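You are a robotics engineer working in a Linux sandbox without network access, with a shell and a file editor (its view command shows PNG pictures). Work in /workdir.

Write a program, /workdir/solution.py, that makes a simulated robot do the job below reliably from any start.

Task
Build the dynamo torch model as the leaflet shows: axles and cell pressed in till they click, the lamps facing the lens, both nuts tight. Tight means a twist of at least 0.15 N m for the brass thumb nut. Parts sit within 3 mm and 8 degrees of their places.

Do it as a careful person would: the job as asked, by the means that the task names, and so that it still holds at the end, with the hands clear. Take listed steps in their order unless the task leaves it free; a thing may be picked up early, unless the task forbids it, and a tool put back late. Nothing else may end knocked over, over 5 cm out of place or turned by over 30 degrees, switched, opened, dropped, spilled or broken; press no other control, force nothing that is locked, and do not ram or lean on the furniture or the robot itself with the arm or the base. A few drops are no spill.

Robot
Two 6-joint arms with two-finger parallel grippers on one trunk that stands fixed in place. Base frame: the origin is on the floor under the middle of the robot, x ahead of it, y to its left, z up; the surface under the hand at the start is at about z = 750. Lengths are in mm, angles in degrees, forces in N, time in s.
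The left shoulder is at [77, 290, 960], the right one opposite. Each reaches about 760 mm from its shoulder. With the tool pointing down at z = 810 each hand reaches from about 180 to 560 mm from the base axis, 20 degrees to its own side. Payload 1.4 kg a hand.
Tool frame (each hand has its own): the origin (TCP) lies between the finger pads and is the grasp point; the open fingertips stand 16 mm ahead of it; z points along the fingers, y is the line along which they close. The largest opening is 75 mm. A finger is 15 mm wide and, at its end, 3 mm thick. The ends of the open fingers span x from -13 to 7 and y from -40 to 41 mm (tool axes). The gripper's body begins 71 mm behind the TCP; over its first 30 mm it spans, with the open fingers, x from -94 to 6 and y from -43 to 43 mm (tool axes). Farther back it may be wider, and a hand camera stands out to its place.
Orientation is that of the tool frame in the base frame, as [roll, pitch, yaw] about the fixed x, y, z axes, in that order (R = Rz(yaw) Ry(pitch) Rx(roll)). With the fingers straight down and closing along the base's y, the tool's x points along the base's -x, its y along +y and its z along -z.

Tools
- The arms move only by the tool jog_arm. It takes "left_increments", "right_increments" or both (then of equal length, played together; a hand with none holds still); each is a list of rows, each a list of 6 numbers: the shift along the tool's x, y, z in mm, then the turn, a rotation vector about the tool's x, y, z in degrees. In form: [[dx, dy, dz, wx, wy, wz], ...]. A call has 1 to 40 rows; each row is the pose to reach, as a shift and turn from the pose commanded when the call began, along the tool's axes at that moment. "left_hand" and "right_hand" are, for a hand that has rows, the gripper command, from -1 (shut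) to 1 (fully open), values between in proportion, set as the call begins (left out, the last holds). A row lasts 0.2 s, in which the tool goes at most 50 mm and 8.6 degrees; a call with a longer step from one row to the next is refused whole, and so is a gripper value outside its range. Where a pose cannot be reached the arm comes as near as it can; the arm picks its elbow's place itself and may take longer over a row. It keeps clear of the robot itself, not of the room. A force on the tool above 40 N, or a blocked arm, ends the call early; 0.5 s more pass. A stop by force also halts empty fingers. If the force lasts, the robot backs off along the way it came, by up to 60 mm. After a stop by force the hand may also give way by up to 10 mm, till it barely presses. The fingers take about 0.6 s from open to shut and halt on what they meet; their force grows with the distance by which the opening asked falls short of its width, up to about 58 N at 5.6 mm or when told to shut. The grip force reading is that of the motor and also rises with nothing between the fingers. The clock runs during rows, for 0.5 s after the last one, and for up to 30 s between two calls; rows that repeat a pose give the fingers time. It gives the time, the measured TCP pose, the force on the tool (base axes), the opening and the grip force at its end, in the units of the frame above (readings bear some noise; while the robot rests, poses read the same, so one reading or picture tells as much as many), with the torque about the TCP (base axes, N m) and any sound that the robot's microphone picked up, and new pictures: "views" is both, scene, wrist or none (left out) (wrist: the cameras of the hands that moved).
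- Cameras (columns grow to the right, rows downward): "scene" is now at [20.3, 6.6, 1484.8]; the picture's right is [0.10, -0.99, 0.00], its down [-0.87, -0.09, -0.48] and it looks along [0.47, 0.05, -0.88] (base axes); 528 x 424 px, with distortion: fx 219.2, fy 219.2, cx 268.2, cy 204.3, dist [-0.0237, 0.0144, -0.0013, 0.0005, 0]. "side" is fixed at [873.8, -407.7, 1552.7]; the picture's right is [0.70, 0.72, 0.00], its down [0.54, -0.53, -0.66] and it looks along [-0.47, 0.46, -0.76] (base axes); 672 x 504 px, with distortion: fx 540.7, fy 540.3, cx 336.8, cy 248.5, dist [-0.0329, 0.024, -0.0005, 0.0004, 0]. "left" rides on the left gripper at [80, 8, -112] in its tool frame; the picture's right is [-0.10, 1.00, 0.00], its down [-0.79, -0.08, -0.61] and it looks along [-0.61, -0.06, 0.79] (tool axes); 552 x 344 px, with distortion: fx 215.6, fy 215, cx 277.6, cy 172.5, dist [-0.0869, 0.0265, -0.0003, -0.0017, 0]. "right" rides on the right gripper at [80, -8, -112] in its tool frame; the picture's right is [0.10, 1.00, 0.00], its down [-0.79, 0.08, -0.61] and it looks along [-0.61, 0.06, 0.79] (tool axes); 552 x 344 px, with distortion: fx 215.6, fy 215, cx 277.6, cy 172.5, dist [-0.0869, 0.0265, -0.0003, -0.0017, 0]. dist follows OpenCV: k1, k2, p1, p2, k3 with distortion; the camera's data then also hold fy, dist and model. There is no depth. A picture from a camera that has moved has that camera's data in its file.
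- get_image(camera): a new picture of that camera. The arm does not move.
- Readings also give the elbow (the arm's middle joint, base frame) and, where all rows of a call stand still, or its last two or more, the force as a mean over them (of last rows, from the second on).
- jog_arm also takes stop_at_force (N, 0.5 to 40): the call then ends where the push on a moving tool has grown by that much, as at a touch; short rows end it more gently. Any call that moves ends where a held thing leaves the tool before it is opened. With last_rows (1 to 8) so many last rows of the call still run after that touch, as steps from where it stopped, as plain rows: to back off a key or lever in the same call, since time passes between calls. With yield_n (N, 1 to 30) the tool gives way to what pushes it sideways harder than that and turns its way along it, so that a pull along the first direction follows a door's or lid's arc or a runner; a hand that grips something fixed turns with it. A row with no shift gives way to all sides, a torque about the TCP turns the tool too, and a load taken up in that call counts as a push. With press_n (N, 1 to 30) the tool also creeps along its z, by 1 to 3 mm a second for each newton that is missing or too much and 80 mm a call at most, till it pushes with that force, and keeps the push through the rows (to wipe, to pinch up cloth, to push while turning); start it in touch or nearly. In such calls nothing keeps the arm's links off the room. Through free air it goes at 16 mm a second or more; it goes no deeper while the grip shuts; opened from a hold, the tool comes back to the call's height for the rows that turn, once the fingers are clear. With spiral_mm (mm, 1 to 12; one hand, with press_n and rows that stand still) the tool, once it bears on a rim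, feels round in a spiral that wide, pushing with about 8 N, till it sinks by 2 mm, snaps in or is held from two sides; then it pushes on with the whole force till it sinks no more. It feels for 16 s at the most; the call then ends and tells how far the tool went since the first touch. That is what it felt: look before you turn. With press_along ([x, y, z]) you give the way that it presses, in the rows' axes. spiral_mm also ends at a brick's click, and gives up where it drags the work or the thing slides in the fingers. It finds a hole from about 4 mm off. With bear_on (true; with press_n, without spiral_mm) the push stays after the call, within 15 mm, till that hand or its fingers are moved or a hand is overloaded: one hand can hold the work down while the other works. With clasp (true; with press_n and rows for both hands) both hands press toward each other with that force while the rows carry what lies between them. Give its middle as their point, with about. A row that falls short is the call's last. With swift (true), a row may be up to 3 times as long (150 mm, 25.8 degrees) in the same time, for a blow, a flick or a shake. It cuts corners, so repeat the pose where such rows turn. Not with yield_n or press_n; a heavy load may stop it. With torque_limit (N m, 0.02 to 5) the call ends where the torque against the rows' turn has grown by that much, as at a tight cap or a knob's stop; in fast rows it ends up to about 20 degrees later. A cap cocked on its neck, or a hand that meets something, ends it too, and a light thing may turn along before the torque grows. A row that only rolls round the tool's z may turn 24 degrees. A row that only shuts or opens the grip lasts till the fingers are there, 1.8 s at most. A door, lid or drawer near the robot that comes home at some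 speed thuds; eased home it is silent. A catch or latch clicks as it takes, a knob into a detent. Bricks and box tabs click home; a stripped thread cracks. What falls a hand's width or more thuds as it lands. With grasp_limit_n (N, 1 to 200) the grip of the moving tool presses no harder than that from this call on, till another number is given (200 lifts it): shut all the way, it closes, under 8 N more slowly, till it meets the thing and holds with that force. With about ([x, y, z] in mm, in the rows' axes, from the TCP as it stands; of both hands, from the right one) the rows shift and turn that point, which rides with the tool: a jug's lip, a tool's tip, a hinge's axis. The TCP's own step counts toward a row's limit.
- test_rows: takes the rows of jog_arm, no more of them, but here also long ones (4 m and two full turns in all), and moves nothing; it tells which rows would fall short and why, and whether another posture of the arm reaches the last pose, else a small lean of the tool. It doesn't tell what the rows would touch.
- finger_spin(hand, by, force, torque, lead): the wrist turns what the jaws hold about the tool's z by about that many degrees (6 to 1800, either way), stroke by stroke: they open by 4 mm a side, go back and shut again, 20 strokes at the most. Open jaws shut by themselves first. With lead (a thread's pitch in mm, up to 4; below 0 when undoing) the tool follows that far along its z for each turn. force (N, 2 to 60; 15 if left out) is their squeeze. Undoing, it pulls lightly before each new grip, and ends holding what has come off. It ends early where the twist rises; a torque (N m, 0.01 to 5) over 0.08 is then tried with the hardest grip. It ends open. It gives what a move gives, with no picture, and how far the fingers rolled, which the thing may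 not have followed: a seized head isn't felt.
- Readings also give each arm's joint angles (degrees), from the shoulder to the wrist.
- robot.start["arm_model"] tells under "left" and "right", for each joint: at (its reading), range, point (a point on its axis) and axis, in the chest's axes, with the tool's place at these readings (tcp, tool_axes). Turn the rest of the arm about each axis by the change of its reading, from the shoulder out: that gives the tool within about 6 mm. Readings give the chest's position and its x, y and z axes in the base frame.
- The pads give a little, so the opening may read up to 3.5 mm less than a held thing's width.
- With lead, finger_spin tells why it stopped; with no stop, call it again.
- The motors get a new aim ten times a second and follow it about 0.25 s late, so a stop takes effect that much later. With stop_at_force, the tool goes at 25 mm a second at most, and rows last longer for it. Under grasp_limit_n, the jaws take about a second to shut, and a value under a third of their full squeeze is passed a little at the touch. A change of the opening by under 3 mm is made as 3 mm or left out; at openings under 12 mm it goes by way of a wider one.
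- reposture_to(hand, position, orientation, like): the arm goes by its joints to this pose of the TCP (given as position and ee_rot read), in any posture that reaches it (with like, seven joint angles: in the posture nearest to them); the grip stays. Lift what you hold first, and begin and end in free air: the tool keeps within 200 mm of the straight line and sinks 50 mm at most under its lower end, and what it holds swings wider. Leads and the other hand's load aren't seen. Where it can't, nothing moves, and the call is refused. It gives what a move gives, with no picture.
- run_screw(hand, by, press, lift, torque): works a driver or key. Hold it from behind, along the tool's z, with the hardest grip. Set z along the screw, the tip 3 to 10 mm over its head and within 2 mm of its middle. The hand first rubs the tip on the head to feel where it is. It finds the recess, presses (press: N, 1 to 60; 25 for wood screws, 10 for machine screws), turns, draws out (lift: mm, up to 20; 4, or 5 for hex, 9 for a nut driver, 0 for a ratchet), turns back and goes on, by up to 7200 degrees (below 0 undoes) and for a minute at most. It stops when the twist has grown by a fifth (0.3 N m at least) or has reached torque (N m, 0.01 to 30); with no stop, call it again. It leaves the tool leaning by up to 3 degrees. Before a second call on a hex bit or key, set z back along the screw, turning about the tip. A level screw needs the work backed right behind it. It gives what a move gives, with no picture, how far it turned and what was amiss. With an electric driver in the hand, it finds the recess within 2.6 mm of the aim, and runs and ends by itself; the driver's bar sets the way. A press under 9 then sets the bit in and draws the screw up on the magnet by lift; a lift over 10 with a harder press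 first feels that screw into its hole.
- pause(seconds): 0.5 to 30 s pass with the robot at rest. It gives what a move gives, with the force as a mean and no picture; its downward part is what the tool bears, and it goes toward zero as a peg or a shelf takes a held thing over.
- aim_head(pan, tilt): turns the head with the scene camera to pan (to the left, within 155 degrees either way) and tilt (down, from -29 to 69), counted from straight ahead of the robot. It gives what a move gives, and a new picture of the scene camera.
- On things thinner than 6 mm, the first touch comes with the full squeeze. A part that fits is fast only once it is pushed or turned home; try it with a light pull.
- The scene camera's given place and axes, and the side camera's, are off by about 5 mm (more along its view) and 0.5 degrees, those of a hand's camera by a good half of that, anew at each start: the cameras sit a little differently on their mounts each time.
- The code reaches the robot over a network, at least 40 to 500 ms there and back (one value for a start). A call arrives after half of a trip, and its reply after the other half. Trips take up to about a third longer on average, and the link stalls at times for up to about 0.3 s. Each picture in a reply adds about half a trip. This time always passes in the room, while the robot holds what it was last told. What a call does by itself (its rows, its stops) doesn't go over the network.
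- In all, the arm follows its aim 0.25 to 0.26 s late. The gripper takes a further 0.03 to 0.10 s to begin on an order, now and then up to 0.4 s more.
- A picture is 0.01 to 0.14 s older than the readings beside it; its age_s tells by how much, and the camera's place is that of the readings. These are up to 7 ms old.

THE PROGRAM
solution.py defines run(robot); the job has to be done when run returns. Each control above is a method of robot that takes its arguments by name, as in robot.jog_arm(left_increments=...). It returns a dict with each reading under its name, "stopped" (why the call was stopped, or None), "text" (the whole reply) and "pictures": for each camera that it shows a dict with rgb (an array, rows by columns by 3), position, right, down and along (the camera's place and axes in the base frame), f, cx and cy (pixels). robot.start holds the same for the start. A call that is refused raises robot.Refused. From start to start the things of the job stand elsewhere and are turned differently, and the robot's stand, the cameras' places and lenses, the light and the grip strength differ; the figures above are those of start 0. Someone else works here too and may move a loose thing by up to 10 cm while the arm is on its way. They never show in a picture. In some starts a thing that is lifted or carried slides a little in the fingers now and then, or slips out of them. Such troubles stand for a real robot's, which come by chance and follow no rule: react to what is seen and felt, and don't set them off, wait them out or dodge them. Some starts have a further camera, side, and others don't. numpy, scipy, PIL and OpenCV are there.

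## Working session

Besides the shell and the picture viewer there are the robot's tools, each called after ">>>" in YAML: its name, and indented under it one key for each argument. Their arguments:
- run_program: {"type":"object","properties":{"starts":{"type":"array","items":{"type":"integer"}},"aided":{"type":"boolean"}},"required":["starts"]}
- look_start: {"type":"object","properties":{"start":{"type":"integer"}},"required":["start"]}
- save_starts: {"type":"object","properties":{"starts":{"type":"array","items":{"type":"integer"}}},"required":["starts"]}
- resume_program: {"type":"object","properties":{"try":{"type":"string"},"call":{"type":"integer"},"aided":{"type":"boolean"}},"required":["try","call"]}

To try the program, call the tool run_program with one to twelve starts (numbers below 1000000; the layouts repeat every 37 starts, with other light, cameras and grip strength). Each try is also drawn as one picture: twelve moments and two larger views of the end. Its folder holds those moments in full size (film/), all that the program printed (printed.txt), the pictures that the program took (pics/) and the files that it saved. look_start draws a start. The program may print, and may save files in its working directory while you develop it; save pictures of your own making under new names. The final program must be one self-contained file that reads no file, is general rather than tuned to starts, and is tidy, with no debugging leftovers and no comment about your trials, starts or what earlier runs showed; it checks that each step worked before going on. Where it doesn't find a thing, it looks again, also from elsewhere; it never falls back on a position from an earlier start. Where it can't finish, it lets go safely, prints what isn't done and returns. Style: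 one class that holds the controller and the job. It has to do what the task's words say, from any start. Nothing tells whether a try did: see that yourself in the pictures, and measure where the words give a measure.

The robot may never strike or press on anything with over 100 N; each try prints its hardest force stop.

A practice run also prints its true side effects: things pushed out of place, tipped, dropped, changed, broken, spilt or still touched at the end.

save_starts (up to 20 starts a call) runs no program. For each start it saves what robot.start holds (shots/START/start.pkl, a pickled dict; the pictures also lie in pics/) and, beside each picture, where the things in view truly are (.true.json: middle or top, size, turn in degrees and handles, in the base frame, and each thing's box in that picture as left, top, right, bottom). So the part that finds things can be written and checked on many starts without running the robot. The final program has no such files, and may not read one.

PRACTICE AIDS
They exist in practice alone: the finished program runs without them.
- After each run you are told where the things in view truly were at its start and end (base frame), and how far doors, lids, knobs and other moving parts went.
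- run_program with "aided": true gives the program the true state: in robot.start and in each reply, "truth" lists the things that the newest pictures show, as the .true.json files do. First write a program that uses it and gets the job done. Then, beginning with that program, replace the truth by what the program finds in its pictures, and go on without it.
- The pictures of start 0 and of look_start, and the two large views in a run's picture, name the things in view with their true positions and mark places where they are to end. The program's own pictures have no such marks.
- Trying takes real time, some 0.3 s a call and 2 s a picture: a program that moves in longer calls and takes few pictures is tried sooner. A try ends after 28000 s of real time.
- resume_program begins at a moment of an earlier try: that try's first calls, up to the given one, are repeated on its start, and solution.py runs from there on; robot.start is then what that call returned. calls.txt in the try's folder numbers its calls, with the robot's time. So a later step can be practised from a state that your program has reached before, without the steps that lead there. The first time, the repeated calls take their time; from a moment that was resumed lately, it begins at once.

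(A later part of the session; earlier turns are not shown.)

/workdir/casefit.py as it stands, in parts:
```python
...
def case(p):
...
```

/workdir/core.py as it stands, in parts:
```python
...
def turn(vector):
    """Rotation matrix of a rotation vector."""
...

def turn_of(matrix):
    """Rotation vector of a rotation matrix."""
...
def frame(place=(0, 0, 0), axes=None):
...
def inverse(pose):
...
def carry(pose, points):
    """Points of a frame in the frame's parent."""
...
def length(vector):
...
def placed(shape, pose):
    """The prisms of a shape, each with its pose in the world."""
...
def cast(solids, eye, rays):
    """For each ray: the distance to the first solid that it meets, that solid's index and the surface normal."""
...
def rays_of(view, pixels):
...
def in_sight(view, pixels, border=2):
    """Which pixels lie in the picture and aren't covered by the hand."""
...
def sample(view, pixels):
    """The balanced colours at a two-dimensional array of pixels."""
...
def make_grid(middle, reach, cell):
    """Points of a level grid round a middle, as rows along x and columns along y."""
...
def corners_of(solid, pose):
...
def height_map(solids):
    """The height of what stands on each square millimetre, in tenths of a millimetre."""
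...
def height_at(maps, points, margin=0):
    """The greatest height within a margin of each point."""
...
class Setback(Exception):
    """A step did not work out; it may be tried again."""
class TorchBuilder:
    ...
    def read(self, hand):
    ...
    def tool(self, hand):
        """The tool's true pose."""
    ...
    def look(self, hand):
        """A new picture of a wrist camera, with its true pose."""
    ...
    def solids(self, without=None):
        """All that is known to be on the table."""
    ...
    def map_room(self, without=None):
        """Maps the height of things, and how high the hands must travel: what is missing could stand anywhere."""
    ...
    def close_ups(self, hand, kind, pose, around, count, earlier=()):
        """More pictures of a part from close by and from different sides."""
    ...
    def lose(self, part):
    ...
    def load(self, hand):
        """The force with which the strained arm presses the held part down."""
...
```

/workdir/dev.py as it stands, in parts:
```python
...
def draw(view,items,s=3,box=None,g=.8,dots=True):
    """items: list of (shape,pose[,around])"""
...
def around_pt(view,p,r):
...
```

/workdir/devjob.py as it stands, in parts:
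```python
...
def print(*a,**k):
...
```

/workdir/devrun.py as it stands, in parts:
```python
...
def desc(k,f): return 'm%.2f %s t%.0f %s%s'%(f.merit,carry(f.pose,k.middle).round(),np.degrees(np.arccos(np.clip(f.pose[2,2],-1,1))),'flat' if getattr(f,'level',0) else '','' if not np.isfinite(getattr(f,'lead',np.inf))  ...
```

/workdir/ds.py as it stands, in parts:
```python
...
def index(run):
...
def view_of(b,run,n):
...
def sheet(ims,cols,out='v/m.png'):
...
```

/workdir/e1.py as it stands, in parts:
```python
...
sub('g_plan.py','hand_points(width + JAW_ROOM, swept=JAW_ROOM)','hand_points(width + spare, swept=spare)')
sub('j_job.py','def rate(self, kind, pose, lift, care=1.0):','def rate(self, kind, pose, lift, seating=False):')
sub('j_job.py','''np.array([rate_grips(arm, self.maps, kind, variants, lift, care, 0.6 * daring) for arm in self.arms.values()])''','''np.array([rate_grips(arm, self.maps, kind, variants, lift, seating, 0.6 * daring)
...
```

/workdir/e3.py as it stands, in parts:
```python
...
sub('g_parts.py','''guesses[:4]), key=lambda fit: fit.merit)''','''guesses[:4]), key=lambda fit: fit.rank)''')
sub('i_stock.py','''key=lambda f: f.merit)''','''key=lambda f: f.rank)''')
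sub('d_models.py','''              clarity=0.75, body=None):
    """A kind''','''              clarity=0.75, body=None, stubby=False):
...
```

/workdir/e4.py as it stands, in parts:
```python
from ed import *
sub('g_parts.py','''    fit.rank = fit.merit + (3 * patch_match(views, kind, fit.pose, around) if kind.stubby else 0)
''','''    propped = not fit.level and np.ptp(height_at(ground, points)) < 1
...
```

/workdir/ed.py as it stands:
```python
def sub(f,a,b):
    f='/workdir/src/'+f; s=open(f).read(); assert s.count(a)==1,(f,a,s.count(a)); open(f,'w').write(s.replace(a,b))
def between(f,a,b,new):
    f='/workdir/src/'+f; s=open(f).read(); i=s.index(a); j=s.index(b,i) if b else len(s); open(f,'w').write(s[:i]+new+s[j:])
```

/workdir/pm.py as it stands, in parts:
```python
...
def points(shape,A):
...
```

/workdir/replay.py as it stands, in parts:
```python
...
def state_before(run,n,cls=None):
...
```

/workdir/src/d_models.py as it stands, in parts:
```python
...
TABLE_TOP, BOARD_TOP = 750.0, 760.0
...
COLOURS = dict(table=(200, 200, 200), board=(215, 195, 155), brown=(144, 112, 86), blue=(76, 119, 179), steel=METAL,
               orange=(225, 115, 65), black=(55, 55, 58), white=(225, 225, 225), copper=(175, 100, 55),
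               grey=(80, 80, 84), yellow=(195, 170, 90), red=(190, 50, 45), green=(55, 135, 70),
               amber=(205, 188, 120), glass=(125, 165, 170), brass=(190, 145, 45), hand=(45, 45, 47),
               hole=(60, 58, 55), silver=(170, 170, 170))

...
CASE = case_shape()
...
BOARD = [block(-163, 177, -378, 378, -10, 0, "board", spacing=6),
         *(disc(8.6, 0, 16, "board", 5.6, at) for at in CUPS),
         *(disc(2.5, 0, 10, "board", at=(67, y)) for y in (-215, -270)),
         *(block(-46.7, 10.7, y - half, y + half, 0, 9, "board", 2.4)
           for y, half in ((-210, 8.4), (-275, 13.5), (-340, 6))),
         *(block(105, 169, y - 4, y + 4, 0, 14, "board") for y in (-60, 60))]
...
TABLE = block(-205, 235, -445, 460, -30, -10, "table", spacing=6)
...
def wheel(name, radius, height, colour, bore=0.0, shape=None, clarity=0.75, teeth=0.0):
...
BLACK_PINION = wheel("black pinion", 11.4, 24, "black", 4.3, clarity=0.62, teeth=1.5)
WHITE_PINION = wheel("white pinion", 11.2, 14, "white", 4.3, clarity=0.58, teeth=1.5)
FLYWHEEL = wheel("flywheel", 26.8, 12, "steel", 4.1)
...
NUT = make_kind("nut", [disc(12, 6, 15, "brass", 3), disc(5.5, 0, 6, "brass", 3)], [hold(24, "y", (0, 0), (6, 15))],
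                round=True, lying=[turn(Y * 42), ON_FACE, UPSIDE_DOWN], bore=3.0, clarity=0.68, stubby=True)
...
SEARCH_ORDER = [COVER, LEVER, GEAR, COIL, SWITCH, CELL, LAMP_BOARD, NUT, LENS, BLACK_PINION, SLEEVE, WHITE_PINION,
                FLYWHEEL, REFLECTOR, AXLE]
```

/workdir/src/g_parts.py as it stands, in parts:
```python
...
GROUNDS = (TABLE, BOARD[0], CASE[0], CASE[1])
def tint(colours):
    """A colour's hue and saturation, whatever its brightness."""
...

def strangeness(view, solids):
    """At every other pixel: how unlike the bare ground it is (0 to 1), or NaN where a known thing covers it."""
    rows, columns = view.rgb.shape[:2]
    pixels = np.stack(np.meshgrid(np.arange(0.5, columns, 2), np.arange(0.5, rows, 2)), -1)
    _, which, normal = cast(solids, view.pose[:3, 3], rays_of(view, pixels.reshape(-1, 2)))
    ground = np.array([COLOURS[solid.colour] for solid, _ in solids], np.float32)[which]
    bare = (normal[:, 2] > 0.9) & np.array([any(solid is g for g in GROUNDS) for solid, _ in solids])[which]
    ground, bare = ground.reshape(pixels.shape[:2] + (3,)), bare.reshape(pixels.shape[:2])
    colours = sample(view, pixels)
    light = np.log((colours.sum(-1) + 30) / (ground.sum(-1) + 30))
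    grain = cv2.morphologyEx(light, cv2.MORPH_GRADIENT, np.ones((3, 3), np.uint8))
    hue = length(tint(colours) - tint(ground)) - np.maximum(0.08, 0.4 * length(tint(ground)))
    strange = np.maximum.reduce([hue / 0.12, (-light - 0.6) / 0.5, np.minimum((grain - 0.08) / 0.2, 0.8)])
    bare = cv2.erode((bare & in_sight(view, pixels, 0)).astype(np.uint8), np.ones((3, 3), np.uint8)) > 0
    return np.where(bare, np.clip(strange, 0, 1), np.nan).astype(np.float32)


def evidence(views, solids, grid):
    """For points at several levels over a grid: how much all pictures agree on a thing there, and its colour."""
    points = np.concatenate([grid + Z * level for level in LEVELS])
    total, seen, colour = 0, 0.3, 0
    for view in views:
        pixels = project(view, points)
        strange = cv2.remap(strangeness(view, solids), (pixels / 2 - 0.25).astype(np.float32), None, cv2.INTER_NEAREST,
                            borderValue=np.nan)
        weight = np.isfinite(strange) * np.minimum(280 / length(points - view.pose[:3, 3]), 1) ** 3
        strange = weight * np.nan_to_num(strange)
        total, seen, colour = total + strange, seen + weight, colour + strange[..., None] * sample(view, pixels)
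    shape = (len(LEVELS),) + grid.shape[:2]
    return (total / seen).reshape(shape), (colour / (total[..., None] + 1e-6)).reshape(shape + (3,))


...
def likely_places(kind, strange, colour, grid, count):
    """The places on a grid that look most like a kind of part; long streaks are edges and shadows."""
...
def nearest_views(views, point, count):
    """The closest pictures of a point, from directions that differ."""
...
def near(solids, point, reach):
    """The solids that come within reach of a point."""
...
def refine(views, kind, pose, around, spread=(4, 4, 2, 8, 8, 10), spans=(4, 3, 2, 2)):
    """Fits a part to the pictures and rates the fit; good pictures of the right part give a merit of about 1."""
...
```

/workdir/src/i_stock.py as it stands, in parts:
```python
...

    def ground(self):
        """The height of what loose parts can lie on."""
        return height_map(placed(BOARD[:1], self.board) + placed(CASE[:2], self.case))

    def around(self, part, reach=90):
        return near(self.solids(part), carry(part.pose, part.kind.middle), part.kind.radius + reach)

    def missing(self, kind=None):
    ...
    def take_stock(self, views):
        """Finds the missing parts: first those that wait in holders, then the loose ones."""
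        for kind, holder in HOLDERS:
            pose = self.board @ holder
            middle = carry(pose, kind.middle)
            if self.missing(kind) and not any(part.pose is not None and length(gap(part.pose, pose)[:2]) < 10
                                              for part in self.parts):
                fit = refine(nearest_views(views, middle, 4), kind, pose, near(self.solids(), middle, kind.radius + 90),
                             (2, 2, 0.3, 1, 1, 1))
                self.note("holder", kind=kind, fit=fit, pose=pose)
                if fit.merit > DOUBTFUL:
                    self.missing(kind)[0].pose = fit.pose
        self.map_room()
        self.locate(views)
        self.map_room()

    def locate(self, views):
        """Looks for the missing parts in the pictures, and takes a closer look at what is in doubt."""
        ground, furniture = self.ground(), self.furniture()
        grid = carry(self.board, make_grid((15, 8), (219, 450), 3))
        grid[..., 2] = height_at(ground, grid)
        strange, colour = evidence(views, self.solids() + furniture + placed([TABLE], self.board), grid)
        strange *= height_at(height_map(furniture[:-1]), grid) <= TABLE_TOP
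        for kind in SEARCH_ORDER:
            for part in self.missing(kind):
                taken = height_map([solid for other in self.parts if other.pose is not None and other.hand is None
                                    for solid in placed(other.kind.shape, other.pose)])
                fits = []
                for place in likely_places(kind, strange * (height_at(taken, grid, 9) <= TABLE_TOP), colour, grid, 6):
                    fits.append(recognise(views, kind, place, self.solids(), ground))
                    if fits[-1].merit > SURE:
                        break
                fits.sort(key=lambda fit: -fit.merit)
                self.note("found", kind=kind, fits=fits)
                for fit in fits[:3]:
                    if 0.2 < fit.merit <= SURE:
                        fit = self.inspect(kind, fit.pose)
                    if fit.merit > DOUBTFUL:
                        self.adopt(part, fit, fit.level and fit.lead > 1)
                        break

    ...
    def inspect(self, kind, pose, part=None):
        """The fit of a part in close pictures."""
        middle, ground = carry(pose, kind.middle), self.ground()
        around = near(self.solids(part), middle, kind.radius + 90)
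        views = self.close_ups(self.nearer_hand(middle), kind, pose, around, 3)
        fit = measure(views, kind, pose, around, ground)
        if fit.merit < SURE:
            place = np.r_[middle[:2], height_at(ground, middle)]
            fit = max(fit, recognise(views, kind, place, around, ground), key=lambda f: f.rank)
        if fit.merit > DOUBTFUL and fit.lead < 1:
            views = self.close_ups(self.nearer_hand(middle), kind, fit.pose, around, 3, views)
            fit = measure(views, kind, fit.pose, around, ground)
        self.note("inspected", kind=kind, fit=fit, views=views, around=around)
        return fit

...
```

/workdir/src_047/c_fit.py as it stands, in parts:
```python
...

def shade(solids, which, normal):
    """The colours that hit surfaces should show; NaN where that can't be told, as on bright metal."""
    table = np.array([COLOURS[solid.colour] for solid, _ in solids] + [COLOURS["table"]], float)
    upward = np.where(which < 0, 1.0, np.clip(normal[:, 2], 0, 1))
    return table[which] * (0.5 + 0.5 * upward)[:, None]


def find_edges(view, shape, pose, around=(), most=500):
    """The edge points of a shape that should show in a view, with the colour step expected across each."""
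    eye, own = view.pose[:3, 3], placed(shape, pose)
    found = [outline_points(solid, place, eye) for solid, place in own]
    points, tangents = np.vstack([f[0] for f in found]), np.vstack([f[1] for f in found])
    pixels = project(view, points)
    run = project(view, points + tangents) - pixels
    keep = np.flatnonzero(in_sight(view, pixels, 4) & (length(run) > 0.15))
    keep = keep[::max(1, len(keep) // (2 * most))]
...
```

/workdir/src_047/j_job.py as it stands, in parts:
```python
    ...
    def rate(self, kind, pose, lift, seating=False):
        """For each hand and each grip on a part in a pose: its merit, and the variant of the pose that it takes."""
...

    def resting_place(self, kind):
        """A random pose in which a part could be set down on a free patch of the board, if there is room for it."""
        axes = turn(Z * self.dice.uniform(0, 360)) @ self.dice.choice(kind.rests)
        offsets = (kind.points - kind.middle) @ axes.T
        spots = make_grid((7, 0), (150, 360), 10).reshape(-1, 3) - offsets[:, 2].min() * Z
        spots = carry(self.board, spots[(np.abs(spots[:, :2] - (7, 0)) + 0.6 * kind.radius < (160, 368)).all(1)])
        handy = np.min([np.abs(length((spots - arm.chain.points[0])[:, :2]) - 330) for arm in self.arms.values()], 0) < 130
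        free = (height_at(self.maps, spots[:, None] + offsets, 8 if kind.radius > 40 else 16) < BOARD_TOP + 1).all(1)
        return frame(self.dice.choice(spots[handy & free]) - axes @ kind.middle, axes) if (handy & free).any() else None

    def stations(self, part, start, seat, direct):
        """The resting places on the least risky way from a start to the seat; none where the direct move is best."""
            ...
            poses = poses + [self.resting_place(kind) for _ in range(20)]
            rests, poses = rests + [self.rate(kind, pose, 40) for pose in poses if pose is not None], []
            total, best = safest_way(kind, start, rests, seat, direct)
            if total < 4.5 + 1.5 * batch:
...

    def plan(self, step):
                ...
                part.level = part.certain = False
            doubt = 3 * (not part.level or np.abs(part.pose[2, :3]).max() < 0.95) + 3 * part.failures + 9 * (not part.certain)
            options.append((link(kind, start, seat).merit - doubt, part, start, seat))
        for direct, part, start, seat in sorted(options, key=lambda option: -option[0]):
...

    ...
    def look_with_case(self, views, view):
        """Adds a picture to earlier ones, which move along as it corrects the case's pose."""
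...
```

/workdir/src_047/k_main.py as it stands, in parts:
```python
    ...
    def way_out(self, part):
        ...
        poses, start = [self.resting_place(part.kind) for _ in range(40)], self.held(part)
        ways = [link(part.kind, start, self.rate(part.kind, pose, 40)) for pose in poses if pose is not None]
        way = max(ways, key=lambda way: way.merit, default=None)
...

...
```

```bash
cd /workdir && cat > p1.py <<'EOF'
from ed import *
# 1 white pinion
sub('d_models.py','hole=(60, 58, 55), silver=(170, 170, 170))','ivory=(225, 225, 225), silver=(170, 170, 170))')
sub('d_models.py','wheel("white pinion", 11.2, 14, "white"','wheel("white pinion", 11.2, 14, "ivory"')
between('c_fit.py','def shade','def find_edges','''def shade(solids, which, normal):
    """The colours that hit surfaces should show; NaN where that can't be told: on metal and on pale toothed sides."""
    table = np.array([COLOURS[solid.colour] for solid, _ in solids] + [COLOURS["table"]], float)
    pale = np.array([solid.colour == "ivory" for solid, _ in solids] + [False])[which]
    upward = np.where(which < 0, 1.0, np.clip(normal[:, 2], 0, 1))
    return table[which] * np.where(pale & (upward < 0.5), np.nan, 0.5 + 0.5 * upward)[:, None]


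''')
# 2 nuts
sub('j_job.py','''            doubt = 3 * (not part.level or np.abs(part.pose[2, :3]).max() < 0.95) + 3 * part.failures + 9 * (not part.certain)
''','''            steady = part.level and (part.pose[2, 2] if kind is NUT else np.abs(part.pose[2, :3]).max()) > 0.95
            doubt = 3 * (not steady) + 3 * part.failures + 9 * (not part.certain)
''')
sub('j_job.py','''            rests, poses = rests + [self.rate(kind, pose, 40) for pose in poses if pose is not None], []
''','''            rests, poses = rests + [self.rate_rest(kind, pose) for pose in poses if pose is not None], []
''')
sub('j_job.py','''    def resting_place(self, kind):''','''    def rate_rest(self, kind, pose):
        """The rating of a resting place; a round part may roll away from one where it lies on its side."""
        rest = self.rate(kind, pose, 40)
        rest.merits -= 0.8 * (kind.round and abs(pose[2, 2]) < 0.9)
        return rest

    def resting_place(self, kind):''')
sub('k_main.py','self.rate(part.kind, pose, 40)) for pose','self.rate_rest(part.kind, pose)) for pose')
# 3 on top of things
between('i_stock.py','    def ground(self):','    def around','''    def shelves(self, below):
        """The broad tops of fitted parts, up to a height: a part that falls may come to rest on them."""
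        return [item for part in self.parts if part.step is not None and part.kind.radius > 1.2 * part.kind.height
                for item in placed(part.kind.shape, part.pose) if corners_of(*item)[:, 2].max() < below]

    def ground(self, below=0.0):
        """The height of what loose parts can lie on."""
        return height_map(placed(BOARD[:1], self.board) + placed(CASE[:2], self.case) + self.shelves(below))

''')
between('i_stock.py','    def locate(self, views):','                    fits.append(recognise','''    def locate(self, views, below=0.0):
        """Looks for the missing parts in the pictures, and takes a closer look at what is in doubt."""
        ground, furniture, shelves = self.ground(below), self.furniture(), [solid for solid, _ in self.shelves(below)]
        grid = carry(self.board, make_grid((15, 8), (219, 450), 3))
        grid[..., 2] = height_at(ground, grid)
        strange, colour = evidence(views, self.solids() + furniture + placed([TABLE], self.board), grid, shelves)
        strange *= height_at(height_map(furniture[:-1]), grid) <= TABLE_TOP
        if shelves:
            strange *= grid[..., 2] > height_at(self.ground(), grid)
        for kind in SEARCH_ORDER:
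            for part in self.missing(kind):
                taken = height_map([item for other in self.parts if other.pose is not None and other.hand is None
                                    for item in placed(other.kind.shape, other.pose)])
                fits, free = [], height_at(taken, grid, 9) <= np.maximum(grid[..., 2] + 1, TABLE_TOP)
                for place in likely_places(kind, strange * free, colour, grid, 6):
''')
sub('i_stock.py','''        self.locate(views)
        self.map_room()
''','''        self.locate(views)
        if self.missing() and self.shelves(np.inf):
            self.locate(views, np.inf)
        self.map_room()
''')
sub('i_stock.py','''        middle, ground = carry(pose, kind.middle), self.ground()
        around = near(self.solids(part), middle, kind.radius + 90)
''','''        middle = carry(pose, kind.middle)
        ground, around = self.ground(middle[2]), near(self.solids(part), middle, kind.radius + 90)
''')
sub('g_parts.py','def strangeness(view, solids):','def strangeness(view, solids, shelves):')
sub('g_parts.py','''    bare = (normal[:, 2] > 0.9) & np.array([any(solid is g for g in GROUNDS) for solid, _ in solids])[which]
''','''    bare = np.array([any(solid is g for g in (*GROUNDS, *shelves)) for solid, _ in solids])[which]
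    bare &= (normal[:, 2] > 0.9) & np.isfinite(ground[:, 0])
''')
sub('g_parts.py','def evidence(views, solids, grid):','def evidence(views, solids, grid, shelves):')
sub('g_parts.py','''        strange = cv2.remap(strangeness(view, solids), (pixels / 2 - 0.25).astype(np.float32), None, cv2.INTER_NEAREST,
                            borderValue=np.nan)
''','''        strange = cv2.remap(strangeness(view, solids, shelves), (pixels / 2 - 0.25).astype(np.float32), None,
                            cv2.INTER_NEAREST, borderValue=np.nan)
''')
EOF
grep -n '"hole"\|hole=' src/*.py; python3 p1.py; grep -n "nut" runs/047_start56/log.txt | tail -30 | cut -c1-170; ls runs/047_start56/st | tail -12; cat devrun.py | cut -c1-220
```

```text
src/d_models.py:11:               hole=(60, 58, 55), silver=(170, 170, 170))
317:found nut [0.24, 0.19, 0.17, 0.11, 0.03, 0.02] m0.24 [ 366. -223.  769.] t42 flat
318:   #1557 inspected nut m0.15 [ 362. -230.  772.] t90 flat
319:#1557 STOCK missing ['nut']
320:#1557 SETBACK the nut was not found
321:05:01 #1560 t2794 cpu252 STEP 18 nut try 5
322:found nut [0.49, 0.23, 0.2, 0.12, 0.06, 0.0] m0.49 [349. 193. 789.] t59 
323:   #1582 inspected nut m0.10 [350. 195. 790.] t39 
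324:   #1589 inspected nut m0.16 [ 401. -159.  772.] t90 flat
325:#1589 STOCK missing ['nut']
326:found nut [0.22, 0.2, 0.13, 0.11, 0.03, 0.02] m0.22 [ 368. -150.  769.] t42 flat
327:   #1657 inspected nut m0.17 [ 369. -156.  772.] t90 flat
328:   #1664 inspected nut m0.03 [343. 195. 785.] t63 
329:#1664 STOCK missing ['nut']
330:#1664 SETBACK the nut was not found
331:05:05 #1667 t3036 cpu281 STEP 18 nut try 6
332:found nut [0.34, 0.14, 0.09, 0.07, 0.05, 0.05] m0.34 [ 462. -220.  772.] t90 flat
333:   #1685 inspected nut m0.09 [ 461. -225.  769.] t42 flat
334:#1685 STOCK missing ['nut']
335:found nut [0.27, 0.2, 0.1, 0.04, 0.04, 0.01] m0.27 [ 529. -272.  771.] t29 
336:   #1761 inspected nut m0.23 [ 532. -274.  770.] t25 
337:#1761 STOCK missing ['nut']
338:#1761 SETBACK the nut was not found
339:05:09 #1764 t3243 cpu307 STEP 18 nut try 7
340:found nut [0.26, 0.12, 0.09, 0.07, 0.04, 0.03] m0.26 [ 531. -221.  769.] t30 
341:   #1785 inspected nut m0.20 [ 533. -215.  769.] t42 flat
342:#1785 STOCK missing ['nut']
343:found nut [0.18, 0.15, 0.11, 0.11, 0.07, 0.02] m0.18 [ 365. -151.  769.] t42 flat
344:#1853 STOCK missing ['nut']
345:#1853 SETBACK the nut was not found
346:#1853 GAVE UP 18 nut
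v1277.pkl
v1359.pkl
v1387.pkl
v1457.pkl
v1473.pkl
v1551.pkl
v1575.pkl
v1651.pkl
v1679.pkl
v1755.pkl
v1779.pkl
v1853.pkl
"""dev harness: runs src/*.py with logging"""
import glob,pickle,time,os,sys,traceback
import numpy as np,cv2
cv2.setNumThreads(1)
np.set_printoptions(precision=2,suppress=True,linewidth=170)
exec(open('/workdir/build.py').read()); exec(compile(build(),'/workdir/core.py','exec'))
def slim(v):
    d=dict(vars(v)); d['rgb']=np.clip(d['rgb'],0,255).astype(np.uint8); d['hidden']=None if d['hidden'] is None else np.packbits(d['hidden'],axis=1); return d
def fat(d):
    v=Record(**d); v.gain=d.get('gain',np.ones(3,np.float32)); v.hidden=None if v.hidden is None else np.unpackbits(v.hidden,axis=1)[:,:v.rgb.shape[1]]>0; return v
KINDS={k.name:k for k in SEARCH_ORDER}
class _P(pickle.Pickler):
    def persistent_id(s,o):
        if isinstance(o,Record) and 'lookalikes' in vars(o): return o.name
class _U(pickle.Unpickler):
    def persistent_load(s,n): return KINDS[n]
def dump(b,name,**extra):
    d={k:v for k,v in vars(b).items() if k not in('robot','maps','sky','reply','log','note','send','views')}
    d['reply']={k:v for k,v in b.reply.items() if k!='pictures'}; d['fmt']=2
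    d.update(extra)
    with open(name,'wb') as f: _P(f).dump(d)
def load(cls,name,robot=None):
    d=_U(open(name,'rb')).load(); b=cls.__new__(cls); vars(b).update(d); b.robot=robot
    if robot is not None: b.reply=robot.start
    if d.get('fmt')!=2:
        b.steps=[make_step(*e) for e in LEAFLET]
        base=dict(certain=True,last=None,way=None,width=0.,checked=True,level=True,failures=0)
        b.parts=[Record(**{**base,**p,'kind':KINDS[p['kind']],'step':None if p['step'] is None else b.steps[p['step']]}) for p in d['parts']]
        b.arms={h:Record(**{**a,'part':None if a['part'] is None else b.parts[a['part']]}) for h,a in d['arms'].items()}
        b.clicked,b.case_lost,b.setbacks,b.dice=False,False,0,np.random.default_rng(0)
        for a in b.arms.values(): vars(a).setdefault('strain',np.zeros(6))
        for p in b.parts:
            if p.step is not None: p.step.part=p; p.step.done=True
    else:
        for s,e in zip(b.steps,LEAFLET):
            for k,v in vars(make_step(*e)).items():
                if k not in('part','done'): setattr(s,k,v)
    for a in b.arms.values(): vars(a).setdefault('lead',np.zeros(6)); vars(a).setdefault('idle',np.zeros(6))
    for p in b.parts: vars(p).setdefault('certain',True); vars(p).setdefault('inspected',False); vars(p).setdefault('stations',[])
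    if 'views' in d: b.views=[fat(v) for v in d['views']]
    b.map_room(); return b
def LOG(*a):
    with open('log.txt','a') as f: print(*a,file=f)
def desc(k,f): return 'm%.2f %s t%.0f %s%s'%(f.merit,carry(f.pose,k.middle).round(),np.degrees(np.arccos(np.clip(f.pose[2,2],-1,1))),'flat' if getattr(f,'level',0) else '','' if not np.isfinite(getattr(f,'lead',np.inf)) 
```

```bash
cd /workdir && cat > t102.py <<'EOF'
exec(open('/workdir/ds.py').read())
class D(B):
    def save(s,**k): pass
    def inspect(s,kind,pose,part=None): return Record(merit=0)
    def note(s,what,**f):
        f=Record(**f)
        if what=='found': print('  found',f.kind.name,[desc(f.kind,x) for x in f.fits[:3]])
for f in sorted(glob.glob('runs/047_start56/st/v*.pkl'))[-14:-7]:
    b=load(D,f); b.robot=Record(n=0); t=time.time()
    if len(b.missing())>2: continue
    print(f,len(b.views),[p.last for p in b.missing()])
    b.locate(b.views,np.inf); print('  %.1fs'%(time.time()-t))
EOF
python3 t102.py 2>&1 | cut -c1-220; grep -n "nut" runs/047_start56/log.txt | sed -n 1,22p | cut -c1-150
```

```text
runs/047_start56/st/v1193.pkl 8 [array([413.18,  -8.99, 851.28])]
  found nut ['m0.80 [417. -20. 851.] t90 flat']
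  5.2s
runs/047_start56/st/v1261.pkl 31 [array([413.18,  -8.99, 851.28])]
  found nut ['m0.18 [459. 133. 830.] t90 flat', 'm0.15 [350. 116. 807.] t52 ', 'm0.14 [347. 115. 808.] t90 flat']
  29.0s
runs/047_start56/st/v1277.pkl 7 [array([413.18,  -8.99, 851.28])]
  found nut ['m0.30 [378.  94. 844.] t92 ', 'm0.24 [333. 134. 804.] t43 ', 'm0.24 [339. 110. 806.] t111 ']
  14.7s
runs/047_start56/st/v1359.pkl 34 [array([413.18,  -8.99, 851.28])]
  found nut ['m0.24 [458. 124. 829.] t95 ', 'm0.12 [339. 133. 808.] t90 flat', 'm0.09 [346. 116. 808.] t90 flat']
  30.2s
runs/047_start56/st/v1387.pkl 7 [array([413.18,  -8.99, 851.28])]
  found nut ['m0.18 [345. 130. 800.] t175 ', 'm0.13 [352. 109. 801.] t174 ', 'm0.12 [453. 113. 830.] t90 flat']
  18.8s
runs/047_start56/st/v1457.pkl 32 [array([413.18,  -8.99, 851.28])]
  found nut ['m0.20 [452. 109. 830.] t90 flat', 'm0.14 [339. 128. 802.] t60 ', 'm0.08 [342. 137. 805.] t42 flat']
  27.1s
runs/047_start56/st/v1473.pkl 7 [array([413.18,  -8.99, 851.28])]
  found nut ['m0.33 [352. 155. 801.] t87 ', 'm0.19 [332. 131. 806.] t106 ', 'm0.11 [350. 113. 805.] t42 flat']
  12.4s
242:04:21 #951 t1528 cpu113 STEP 17 nut try 0
243:   #958 inspected nut m0.96 [ 345. -335.  763.] t55 
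244:   #964 inspected nut m0.81 [ 228. -218.  763.] t52 
245:#964 PLAN nut right RELAY1 (direct -1.5) merit 3.3 w24 pitch 27 -> 30 tcp [ 6.  0. 24.] from [ 344. -329.  759.] to [ 298. -158.  760.] cpu 1.1
249:   #993 inspected nut m0.66 [ 298. -158.  769.] t0 flat
250:#993 PLAN nut left SEAT merit 5.6 w24 pitch 7 -> 7 tcp [ 1.  0. 23.] from [ 298. -158.  762.] to [413. 180. 845.] cpu 0.2
263:04:41 #1093 t1842 cpu120 STEP 18 nut try 0
264:#1093 PLAN nut right RELAY1 (direct -1.3) merit 5.2 w24 pitch 23 -> 15 tcp [13.  0. 16.] from [ 233. -218.  759.] to [282. 138. 772.] cpu 2.0
268:   #1124 inspected nut m0.71 [279. 131. 773.] t90 flat
269:#1124 PLAN nut right SEAT merit 2.0 w24 pitch 52 -> 37 tcp [ 8.  0. 19.] from [283. 137. 773.] to [413. -12. 845.] cpu 0.7
283:found nut [0.24, 0.21, 0.21, 0.1, 0.09, 0.07] m0.24 [ 396. -152.  769.] t42 flat
284:   #1163 inspected nut m0.12 [ 395. -152.  772.] t90 flat
285:   #1169 inspected nut m0.14 [ 403. -225.  769.] t42 flat
286:   #1175 inspected nut m0.13 [ 401. -155.  772.] t90 flat
287:#1175 SETBACK the nut has left its seat
288:04:45 #1178 t2004 cpu133 STEP 18 nut try 1
289:found nut [0.23, 0.19, 0.17, 0.16, 0.13, 0.06] m0.23 [ 368. -153.  769.] t42 flat
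290:   #1199 inspected nut m0.19 [ 369. -164.  769.] t42 flat
291:#1199 STOCK missing ['nut']
292:found nut [0.17, 0.15, 0.11, 0.11, 0.09, 0.04] m0.17 [ 368. -224.  769.] t42 flat
293:#1261 STOCK missing ['nut']
294:#1261 SETBACK the nut was not found
```

```bash
cd /workdir && cat > t103.py <<'EOF'
exec(open('/workdir/ds.py').read())
ims=[]
for n in (1193,1261,1277,1359):
    b=load(B,'runs/047_start56/st/v%d.pkl'%n); p=np.array([417,-20,851.])
    V=nearest_views(b.views,p,4); print(n,len(V),[round(length(v.pose[:3,3]-p)) for v in V])
    for v in V[:4]:
        im=draw(v,[],2.5,around_pt(v,p,36)); ims.append(cv2.resize(im,(160,160)))
    ims+= [np.zeros((160,160,3),np.uint8)]*(-len(ims)%4)
sheet(ims,8)
EOF
python3 t103.py
```

```text
1193 3 [147, 187, 199]
1261 4 [191, 208, 246, 214]
1277 4 [121, 184, 185, 207]
1359 4 [190, 201, 207, 232]
```

View /workdir/v/m.png

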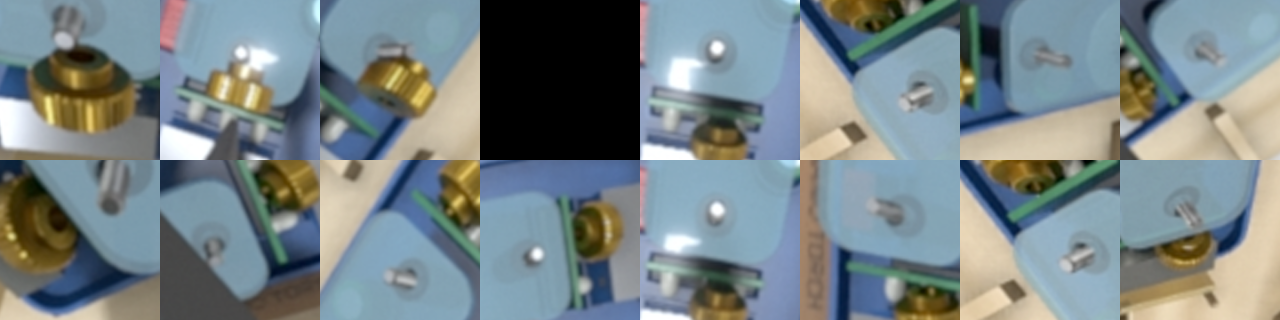

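```bash
cd /workdir && cat > p2.py <<'EOF'
from ed import *
between('i_stock.py','    def shelves(self','    def around','''    def ground(self, below=0.0):
        """The height of what loose parts can lie on; one that falls may come to rest on fitted parts, up to a height."""
        fitted = [item for part in self.parts if part.step is not None for item in placed(part.kind.shape, part.pose)
                  if corners_of(*item)[:, 2].max() < below]
        return height_map(placed(BOARD[:1], self.board) + placed(CASE[:2], self.case) + fitted)

''')
between('i_stock.py','    def locate(self, views','                    fits.append(recognise','''    def locate(self, views, on_top=False):
        """Looks for the missing parts in the pictures, and takes a closer look at what is in doubt."""
        ground, furniture = self.ground(2000 * on_top), self.furniture()
        grid = carry(self.case, make_grid((0, 10), (155, 88), 3)) if on_top else carry(self.board, make_grid((15, 8), (219, 450), 3))
        grid[..., 2] = height_at(ground, grid)
        strange, colour = evidence(views, self.solids() + furniture + placed([TABLE], self.board), grid, on_top)
        strange *= height_at(height_map(furniture[:-1]), grid) <= TABLE_TOP
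        for kind in SEARCH_ORDER:
            for part in self.missing(kind):
                taken = height_map([item for other in self.parts if other.pose is not None and other.hand is None
                                    and not (on_top and other.step) for item in placed(other.kind.shape, other.pose)])
                fits = []
                for place in likely_places(kind, strange * (height_at(taken, grid, 9) <= TABLE_TOP), colour, grid, 6):
''')
sub('i_stock.py','''        if self.missing() and self.shelves(np.inf):
            self.locate(views, np.inf)
''','''        if any(part.last is not None for part in self.missing()):
            self.locate(views, on_top=True)
''')
between('g_parts.py','def strangeness(','def evidence','''def strangeness(view, solids, by_hue):
    """At every other pixel: how unlike the bare ground it is (0 to 1), or NaN where a known thing covers it.

    By hue alone, the known things count as ground too.
    """
    rows, columns = view.rgb.shape[:2]
    pixels = np.stack(np.meshgrid(np.arange(0.5, columns, 2), np.arange(0.5, rows, 2)), -1)
    _, which, normal = cast(solids, view.pose[:3, 3], rays_of(view, pixels.reshape(-1, 2)))
    ground = np.nan_to_num(np.array([COLOURS[solid.colour] for solid, _ in solids], np.float32), nan=170)[which]
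    bare = (normal[:, 2] > 0.9) & np.array([any(solid is g for g in GROUNDS) for solid, _ in solids])[which]
    ground, bare = ground.reshape(pixels.shape[:2] + (3,)), bare.reshape(pixels.shape[:2])
    colours, brush = sample(view, pixels), np.ones((3, 3), np.uint8)
    hue = (length(tint(colours) - tint(ground)) - np.maximum(0.08, 0.4 * length(tint(ground)))) / 0.12
    if by_hue:
        return np.where(in_sight(view, pixels, 0), cv2.erode(np.clip(hue / 2, 0, 1), brush), np.nan).astype(np.float32)
    light = np.log((colours.sum(-1) + 30) / (ground.sum(-1) + 30))
    grain = cv2.morphologyEx(light, cv2.MORPH_GRADIENT, brush)
    strange = np.maximum.reduce([hue, (-light - 0.6) / 0.5, np.minimum((grain - 0.08) / 0.2, 0.8)])
    bare = cv2.erode((bare & in_sight(view, pixels, 0)).astype(np.uint8), brush) > 0
    return np.where(bare, np.clip(strange, 0, 1), np.nan).astype(np.float32)


''')
sub('g_parts.py','def evidence(views, solids, grid, shelves):','def evidence(views, solids, grid, by_hue):')
sub('g_parts.py','strangeness(view, solids, shelves), (pixels','strangeness(view, solids, by_hue), (pixels')
EOF
python3 p2.py; sed -i 's/b.locate(b.views,np.inf)/b.locate(b.views,True)/' t102.py;  python3 t102.py 2>&1 | cut -c1-220
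```

```text
runs/047_start56/st/v1193.pkl 8 [array([413.18,  -8.99, 851.28])]
  found nut ['m0.81 [417. -20. 851.] t90 flat']
  6.0s
runs/047_start56/st/v1261.pkl 31 [array([413.18,  -8.99, 851.28])]
  found nut ['m0.59 [421. -47. 826.] t94 ', 'm0.53 [425. -45. 830.] t92 ', 'm0.52 [418. -42. 831.] t35 ']
  22.7s
runs/047_start56/st/v1277.pkl 7 [array([413.18,  -8.99, 851.28])]
  found nut ['m0.45 [418. -45. 828.] t42 ', 'm0.41 [421. -48. 827.] t166 ', 'm0.35 [421. -48. 829.] t173 ']
  13.9s
runs/047_start56/st/v1359.pkl 34 [array([413.18,  -8.99, 851.28])]
  found nut ['m0.58 [425. -44. 831.] t93 ', 'm0.55 [417. -45. 831.] t87 ', 'm0.52 [418. -47. 829.] t65 ']
  23.6s
runs/047_start56/st/v1387.pkl 7 [array([413.18,  -8.99, 851.28])]
  found nut ['m0.62 [421. -41. 829.] t42 ', 'm0.62 [421. -41. 828.] t40 ', 'm0.51 [422. -43. 828.] t45 ']
  15.9s
runs/047_start56/st/v1457.pkl 32 [array([413.18,  -8.99, 851.28])]
  found nut ['m0.80 [421. -43. 823.] t108 ', 'm0.78 [421. -46. 824.] t57 ', 'm0.46 [420. -41. 831.] t95 ']
  20.8s
runs/047_start56/st/v1473.pkl 7 [array([413.18,  -8.99, 851.28])]
  found nut ['m0.48 [421. -46. 827.] t64 ', 'm0.43 [418. -44. 831.] t81 ', 'm0.36 [428. -45. 830.] t46 ']
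  16.3s
```

```bash
cd /workdir && cat > p3.py <<'EOF'
from ed import *
between('j_job.py','    def check_seated(self','        self.lose(part)\n','''    def seated_fit(self, step, views):
        """The fit of a part at its seat; an oblong one may hang with one end on the rim."""
        kind, seat, around = step.kind, step.part.pose, self.around(step.part)
        fit = refine(views, kind, seat, around, (0.5, 0.5, 6, 1, 1, 2) if kind is not AXLE else (0.5, 0.5, 4, 3, 3, 2))
        along = np.eye(3)[np.abs(kind.points[:, :2]).max(0).argmax()]
        for side in (-1, 1) * (step.span > 0):
            tilt = np.degrees(side * step.travel / (2 * step.span)) * np.cross(along, Z)
            hung = refine(views, kind, seat @ frame(step.travel / 2 * Z + 2 * side * along, turn(tilt)), around,
                          (1, 1, 0.7, 1, 1, 1))
            self.note("hung", fit=fit, hung=hung)
            fit = hung if hung.merit > max(fit.merit + 0.1, 0.55) else fit
        return fit

    def check_seated(self, step):
        """Looks whether a part that was let go sits in its place; one that is not seen there is loose again."""
        part, kind, hand, views = step.part, step.kind, step.part.way.hand, []
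        if length(gap(self.tool(hand), part.pose)[:2]) < kind.radius + 40:
            self.look_with_case(views, self.look(hand))
        for count in (1 + (step.span > 0), 4):
            for view in self.close_ups(hand, kind, part.pose, self.around(part), count - len(views), views)[len(views):]:
                self.look_with_case(views, view)
            fit = self.seated_fit(step, views)
            self.note("verify", part=part, fit=fit, view=(views or [None])[-1], around=self.around(part))
            if fit.merit > 0.55 and abs(gap(fit.pose, part.pose)[2]) < 2.5:
                return
        seat, part.step, step.part = part.pose, None, None
        if fit.merit > 0.55 and gap(fit.pose, seat)[2] > 3:
            part.pose = fit.pose
            raise Setback(f"the {kind.name} is not down in its seat")
''')
EOF
python3 p3.py; cat > t104.py <<'EOF'
exec(open('/workdir/ds.py').read())
class D(B):
    def save(s,**k): pass
    def note(s,what,**f):
        f=Record(**f)
        if what=='hung': s.out.append('%.2f/%.2f'%(f.fit.merit,f.hung.merit))
R={}
for d in sorted(glob.glob('runs/047_start*')):
    if not os.path.isdir(d): continue
    run=d.split('/')[-1]; k=None; prev=None
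    for l in open(d+'/log.txt'):
        m=re.search(r'STEP (\d+)',l)
        if m: k=int(m[1]); prev=None
        m=re.match(r'\s*#(\d+) verify m([\d.]+)',l)
        if m and k in (9,11,12,13,16):
            n=int(m[1]); b=state_before(run,n,D); C,F=index(run); step=b.steps[k]
            part=step.part or [p for p in b.parts if p.hand][0]
            for a in b.arms.values(): a.part=None
            part.hand=None; part.step=step; step.part=part; part.pose=b.case@step.seat
            ns=[x for x in F if x<=n][-(1 if prev is None or n-prev>14 else 4):]; prev=n; views=[]
            try:
                for x in ns: b.look_with_case(views,view_of(b,run,x))
            except Setback: continue
            b.out=[]; f=b.seated_fit(step,views)
            R.setdefault(step.kind.name,[]).append('%s#%d n%d %s dz%.0f'%(run[9:],n,len(views),' '.join(b.out),gap(f.pose,part.pose)[2]))
for k,v in R.items(): print(k); print('  '+' | '.join(v))
EOF
python3 t104.py
```

```text
Traceback (most recent call last):
  File "/workdir/t104.py", line 24, in <module>
    b.out=[]; f=b.seated_fit(step,views)
                ~~~~~~~~~~~~^^^^^^^^^^^^
  File "/workdir/core.py", line 2158, in seated_fit
    for side in (-1, 1) * (step.span > 0):
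                ~~~~~~~~^~~~~~~~~~~~~~~~~
TypeError: can't multiply sequence by non-int of type 'numpy.bool'
```

```bash
cd /workdir && python3 - <<'EOF'
from ed import *
sub('j_job.py','for side in (-1, 1) * (step.span > 0):','for side in (-1, 1) if step.span else ():')
EOF
python3 t104.py
```

```text
switch
  38#635 n1 0.95/0.45 0.95/0.56 dz-0 | 40#615 n1 0.87/0.49 0.87/0.48 dz0 | 43#702 n1 1.01/0.41 1.01/0.44 dz-1 | 46#634 n1 0.88/0.45 0.88/0.48 dz1 | 48#571 n1 1.01/0.45 1.01/0.40 dz-1 | 49#528 n1 0.95/0.46 0.95/0.50 dz-0 | 51#642 n1 0.89/0.52 0.89/0.34 dz0 | 53#671 n1 1.03/0.46 1.03/0.43 dz-0 | 56#590 n1 1.09/0.37 1.09/0.53 dz1 | 61#712 n1 0.96/0.49 0.96/0.40 dz-1 | 68#752 n1 0.73/0.09 0.73/0.06 dz-1 | 69#1157 n1 1.05/0.50 1.05/0.32 dz0
lamp board
  38#785 n1 0.69/0.42 0.69/0.27 dz-1 | 40#684 n1 0.52/0.22 0.52/0.34 dz1 | 40#690 n4 0.84/0.25 0.84/0.51 dz0 | 43#1124 n1 0.86/0.34 0.86/0.63 dz0 | 46#782 n1 0.59/0.29 0.59/0.42 dz1 | 48#683 n1 0.66/0.19 0.66/0.38 dz0 | 49#651 n1 0.70/0.35 0.70/0.41 dz-1 | 51#702 n1 0.82/0.27 0.82/0.31 dz-0 | 53#726 n1 0.90/0.22 0.90/0.25 dz-0 | 56#664 n1 0.44/0.31 0.44/0.22 dz0 | 56#670 n4 0.86/0.41 0.86/0.46 dz0 | 61#772 n1 0.73/0.27 0.73/0.39 dz-0 | 68#805 n1 0.58/0.33 0.58/0.23 dz-0 | 69#1294 n1 0.70/0.53 0.70/0.41 dz0
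reflector
  38#870 n1 1.24/0.45 1.24/0.44 dz1 | 40#808 n1 1.20/0.36 1.20/0.32 dz2 | 43#1192 n1 1.21/0.24 1.21/0.22 dz0 | 46#846 n1 1.24/0.45 1.24/0.28 dz1 | 48#715 n1 1.09/0.25 1.09/0.34 dz1 | 49#689 n1 1.03/0.26 1.03/0.25 dz2 | 51#746 n1 1.38/0.85 1.38/0.79 dz1 | 53#759 n1 0.97/0.34 0.97/0.37 dz1 | 56#729 n1 1.17/0.17 1.17/0.15 dz1 | 61#802 n1 1.25/0.60 1.25/0.47 dz1 | 68#917 n1 1.11/0.15 1.11/0.12 dz0 | 69#1327 n1 1.29/0.41 1.29/0.34 dz0
lens
  38#1101 n1 1.00/0.76 1.00/0.63 dz-3 | 38#1107 n4 0.64/0.44 0.64/0.53 dz3 | 38#1424 n1 1.39/0.81 1.39/0.95 dz-1 | 40#839 n1 1.37/0.76 1.37/0.82 dz-0 | 43#1220 n1 1.61/0.94 1.61/1.56 dz1 | 46#887 n1 1.46/0.86 1.46/1.08 dz-0 | 48#742 n1 1.48/0.75 1.48/0.82 dz0 | 49#731 n1 0.95/0.52 0.95/0.58 dz-1 | 51#819 n1 1.35/0.79 1.35/0.94 dz-1 | 53#795 n1 1.18/0.58 1.18/0.84 dz-1 | 56#756 n1 1.46/0.84 1.46/0.80 dz1 | 61#828 n1 1.44/0.78 1.44/1.00 dz0 | 68#975 n1 1.14/0.62 1.14/0.61 dz-0 | 69#1354 n1 1.42/0.85 1.42/1.01 dz0
cover
  38#1545 n1 1.25/0.67 1.25/0.67 dz-0 | 40#1003 n1 1.32/0.65 1.32/0.68 dz-0 | 43#1520 n1 1.17/0.78 1.17/0.63 dz0 | 46#1001 n1 1.54/0.77 1.54/0.78 dz1 | 48#884 n1 1.53/0.74 1.53/0.65 dz-0 | 49#866 n1 1.39/0.93 1.39/0.83 dz0 | 51#938 n1 1.18/0.60 1.18/0.49 dz-0 | 53#942 n1 1.26/0.65 1.26/0.57 dz-0 | 56#951 n1 1.20/0.62 1.20/0.52 dz-0 | 61#943 n1 1.13/0.62 1.13/0.47 dz-0 | 68#1101 n1 1.34/0.70 1.34/0.58 dz-0 | 69#1551 n1 1.40/0.74 1.40/0.52 dz1
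```

```bash
cd /workdir && cat > t105.py <<'EOF'
exec(open('/workdir/t104.py').read().split("R={}")[0])
run='047_start38'; n=1107; k=13
b=state_before(run,n,D); C,F=index(run); step=b.steps[k]; part=[p for p in b.parts if p.hand][0]
for a in b.arms.values(): a.part=None
part.hand=None; part.step=step; step.part=part; part.pose=b.case@step.seat
views=[]
for x in [x for x in F if x<=n][-4:]: b.look_with_case(views,view_of(b,run,x))
around=b.around(part); seat=part.pose
print([ (t['centre'],t.get('tilt')) for t in C[n][3]['truth'] if t['name']=='model lens'],carry(seat,LENS.middle))
res=[]
for tx in (-24,-12,0,12,24):
  for dy in (-6,0,6):
    for dz in (2,6,10):
        f=refine(views,LENS,seat@frame((0,dy,dz),turn(X*tx)),around,(2,3,3,5,5,3)); res.append((f.merit,f))
res.sort(key=lambda r:-r[0])
for m,f in res[:4]:
    rel=inverse(seat)@f.pose; print('%.2f'%m,rel[:3,3].round(1),turn_of(rel).round(1))
f=res[0][1]
ims=[]
for pose in (seat,f.pose):
  for v in views:
    p=carry(seat,LENS.middle); rr=int(45*215/length(v.pose[:3,3]-p)); ims.append(cv2.resize(draw(v,[(LENS.shape,pose,around)],120/rr,around_pt(v,p,rr)),(240,240)))
sheet(ims,4)
EOF
python3 t105.py
```

```text
[([370.0, 12.0, 812.0], 14)] [360.28  11.08 805.82]
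1.25 [-0.8  7.9  5.3] [13.9  0.6 -0. ]
1.25 [-0.7  7.9  5.3] [14.   0.5 -0.1]
1.24 [-0.6  7.9  5.3] [13.8  0.3 -0.1]
1.22 [-1.1  7.9  5.3] [13.9  1.  -0. ]
```

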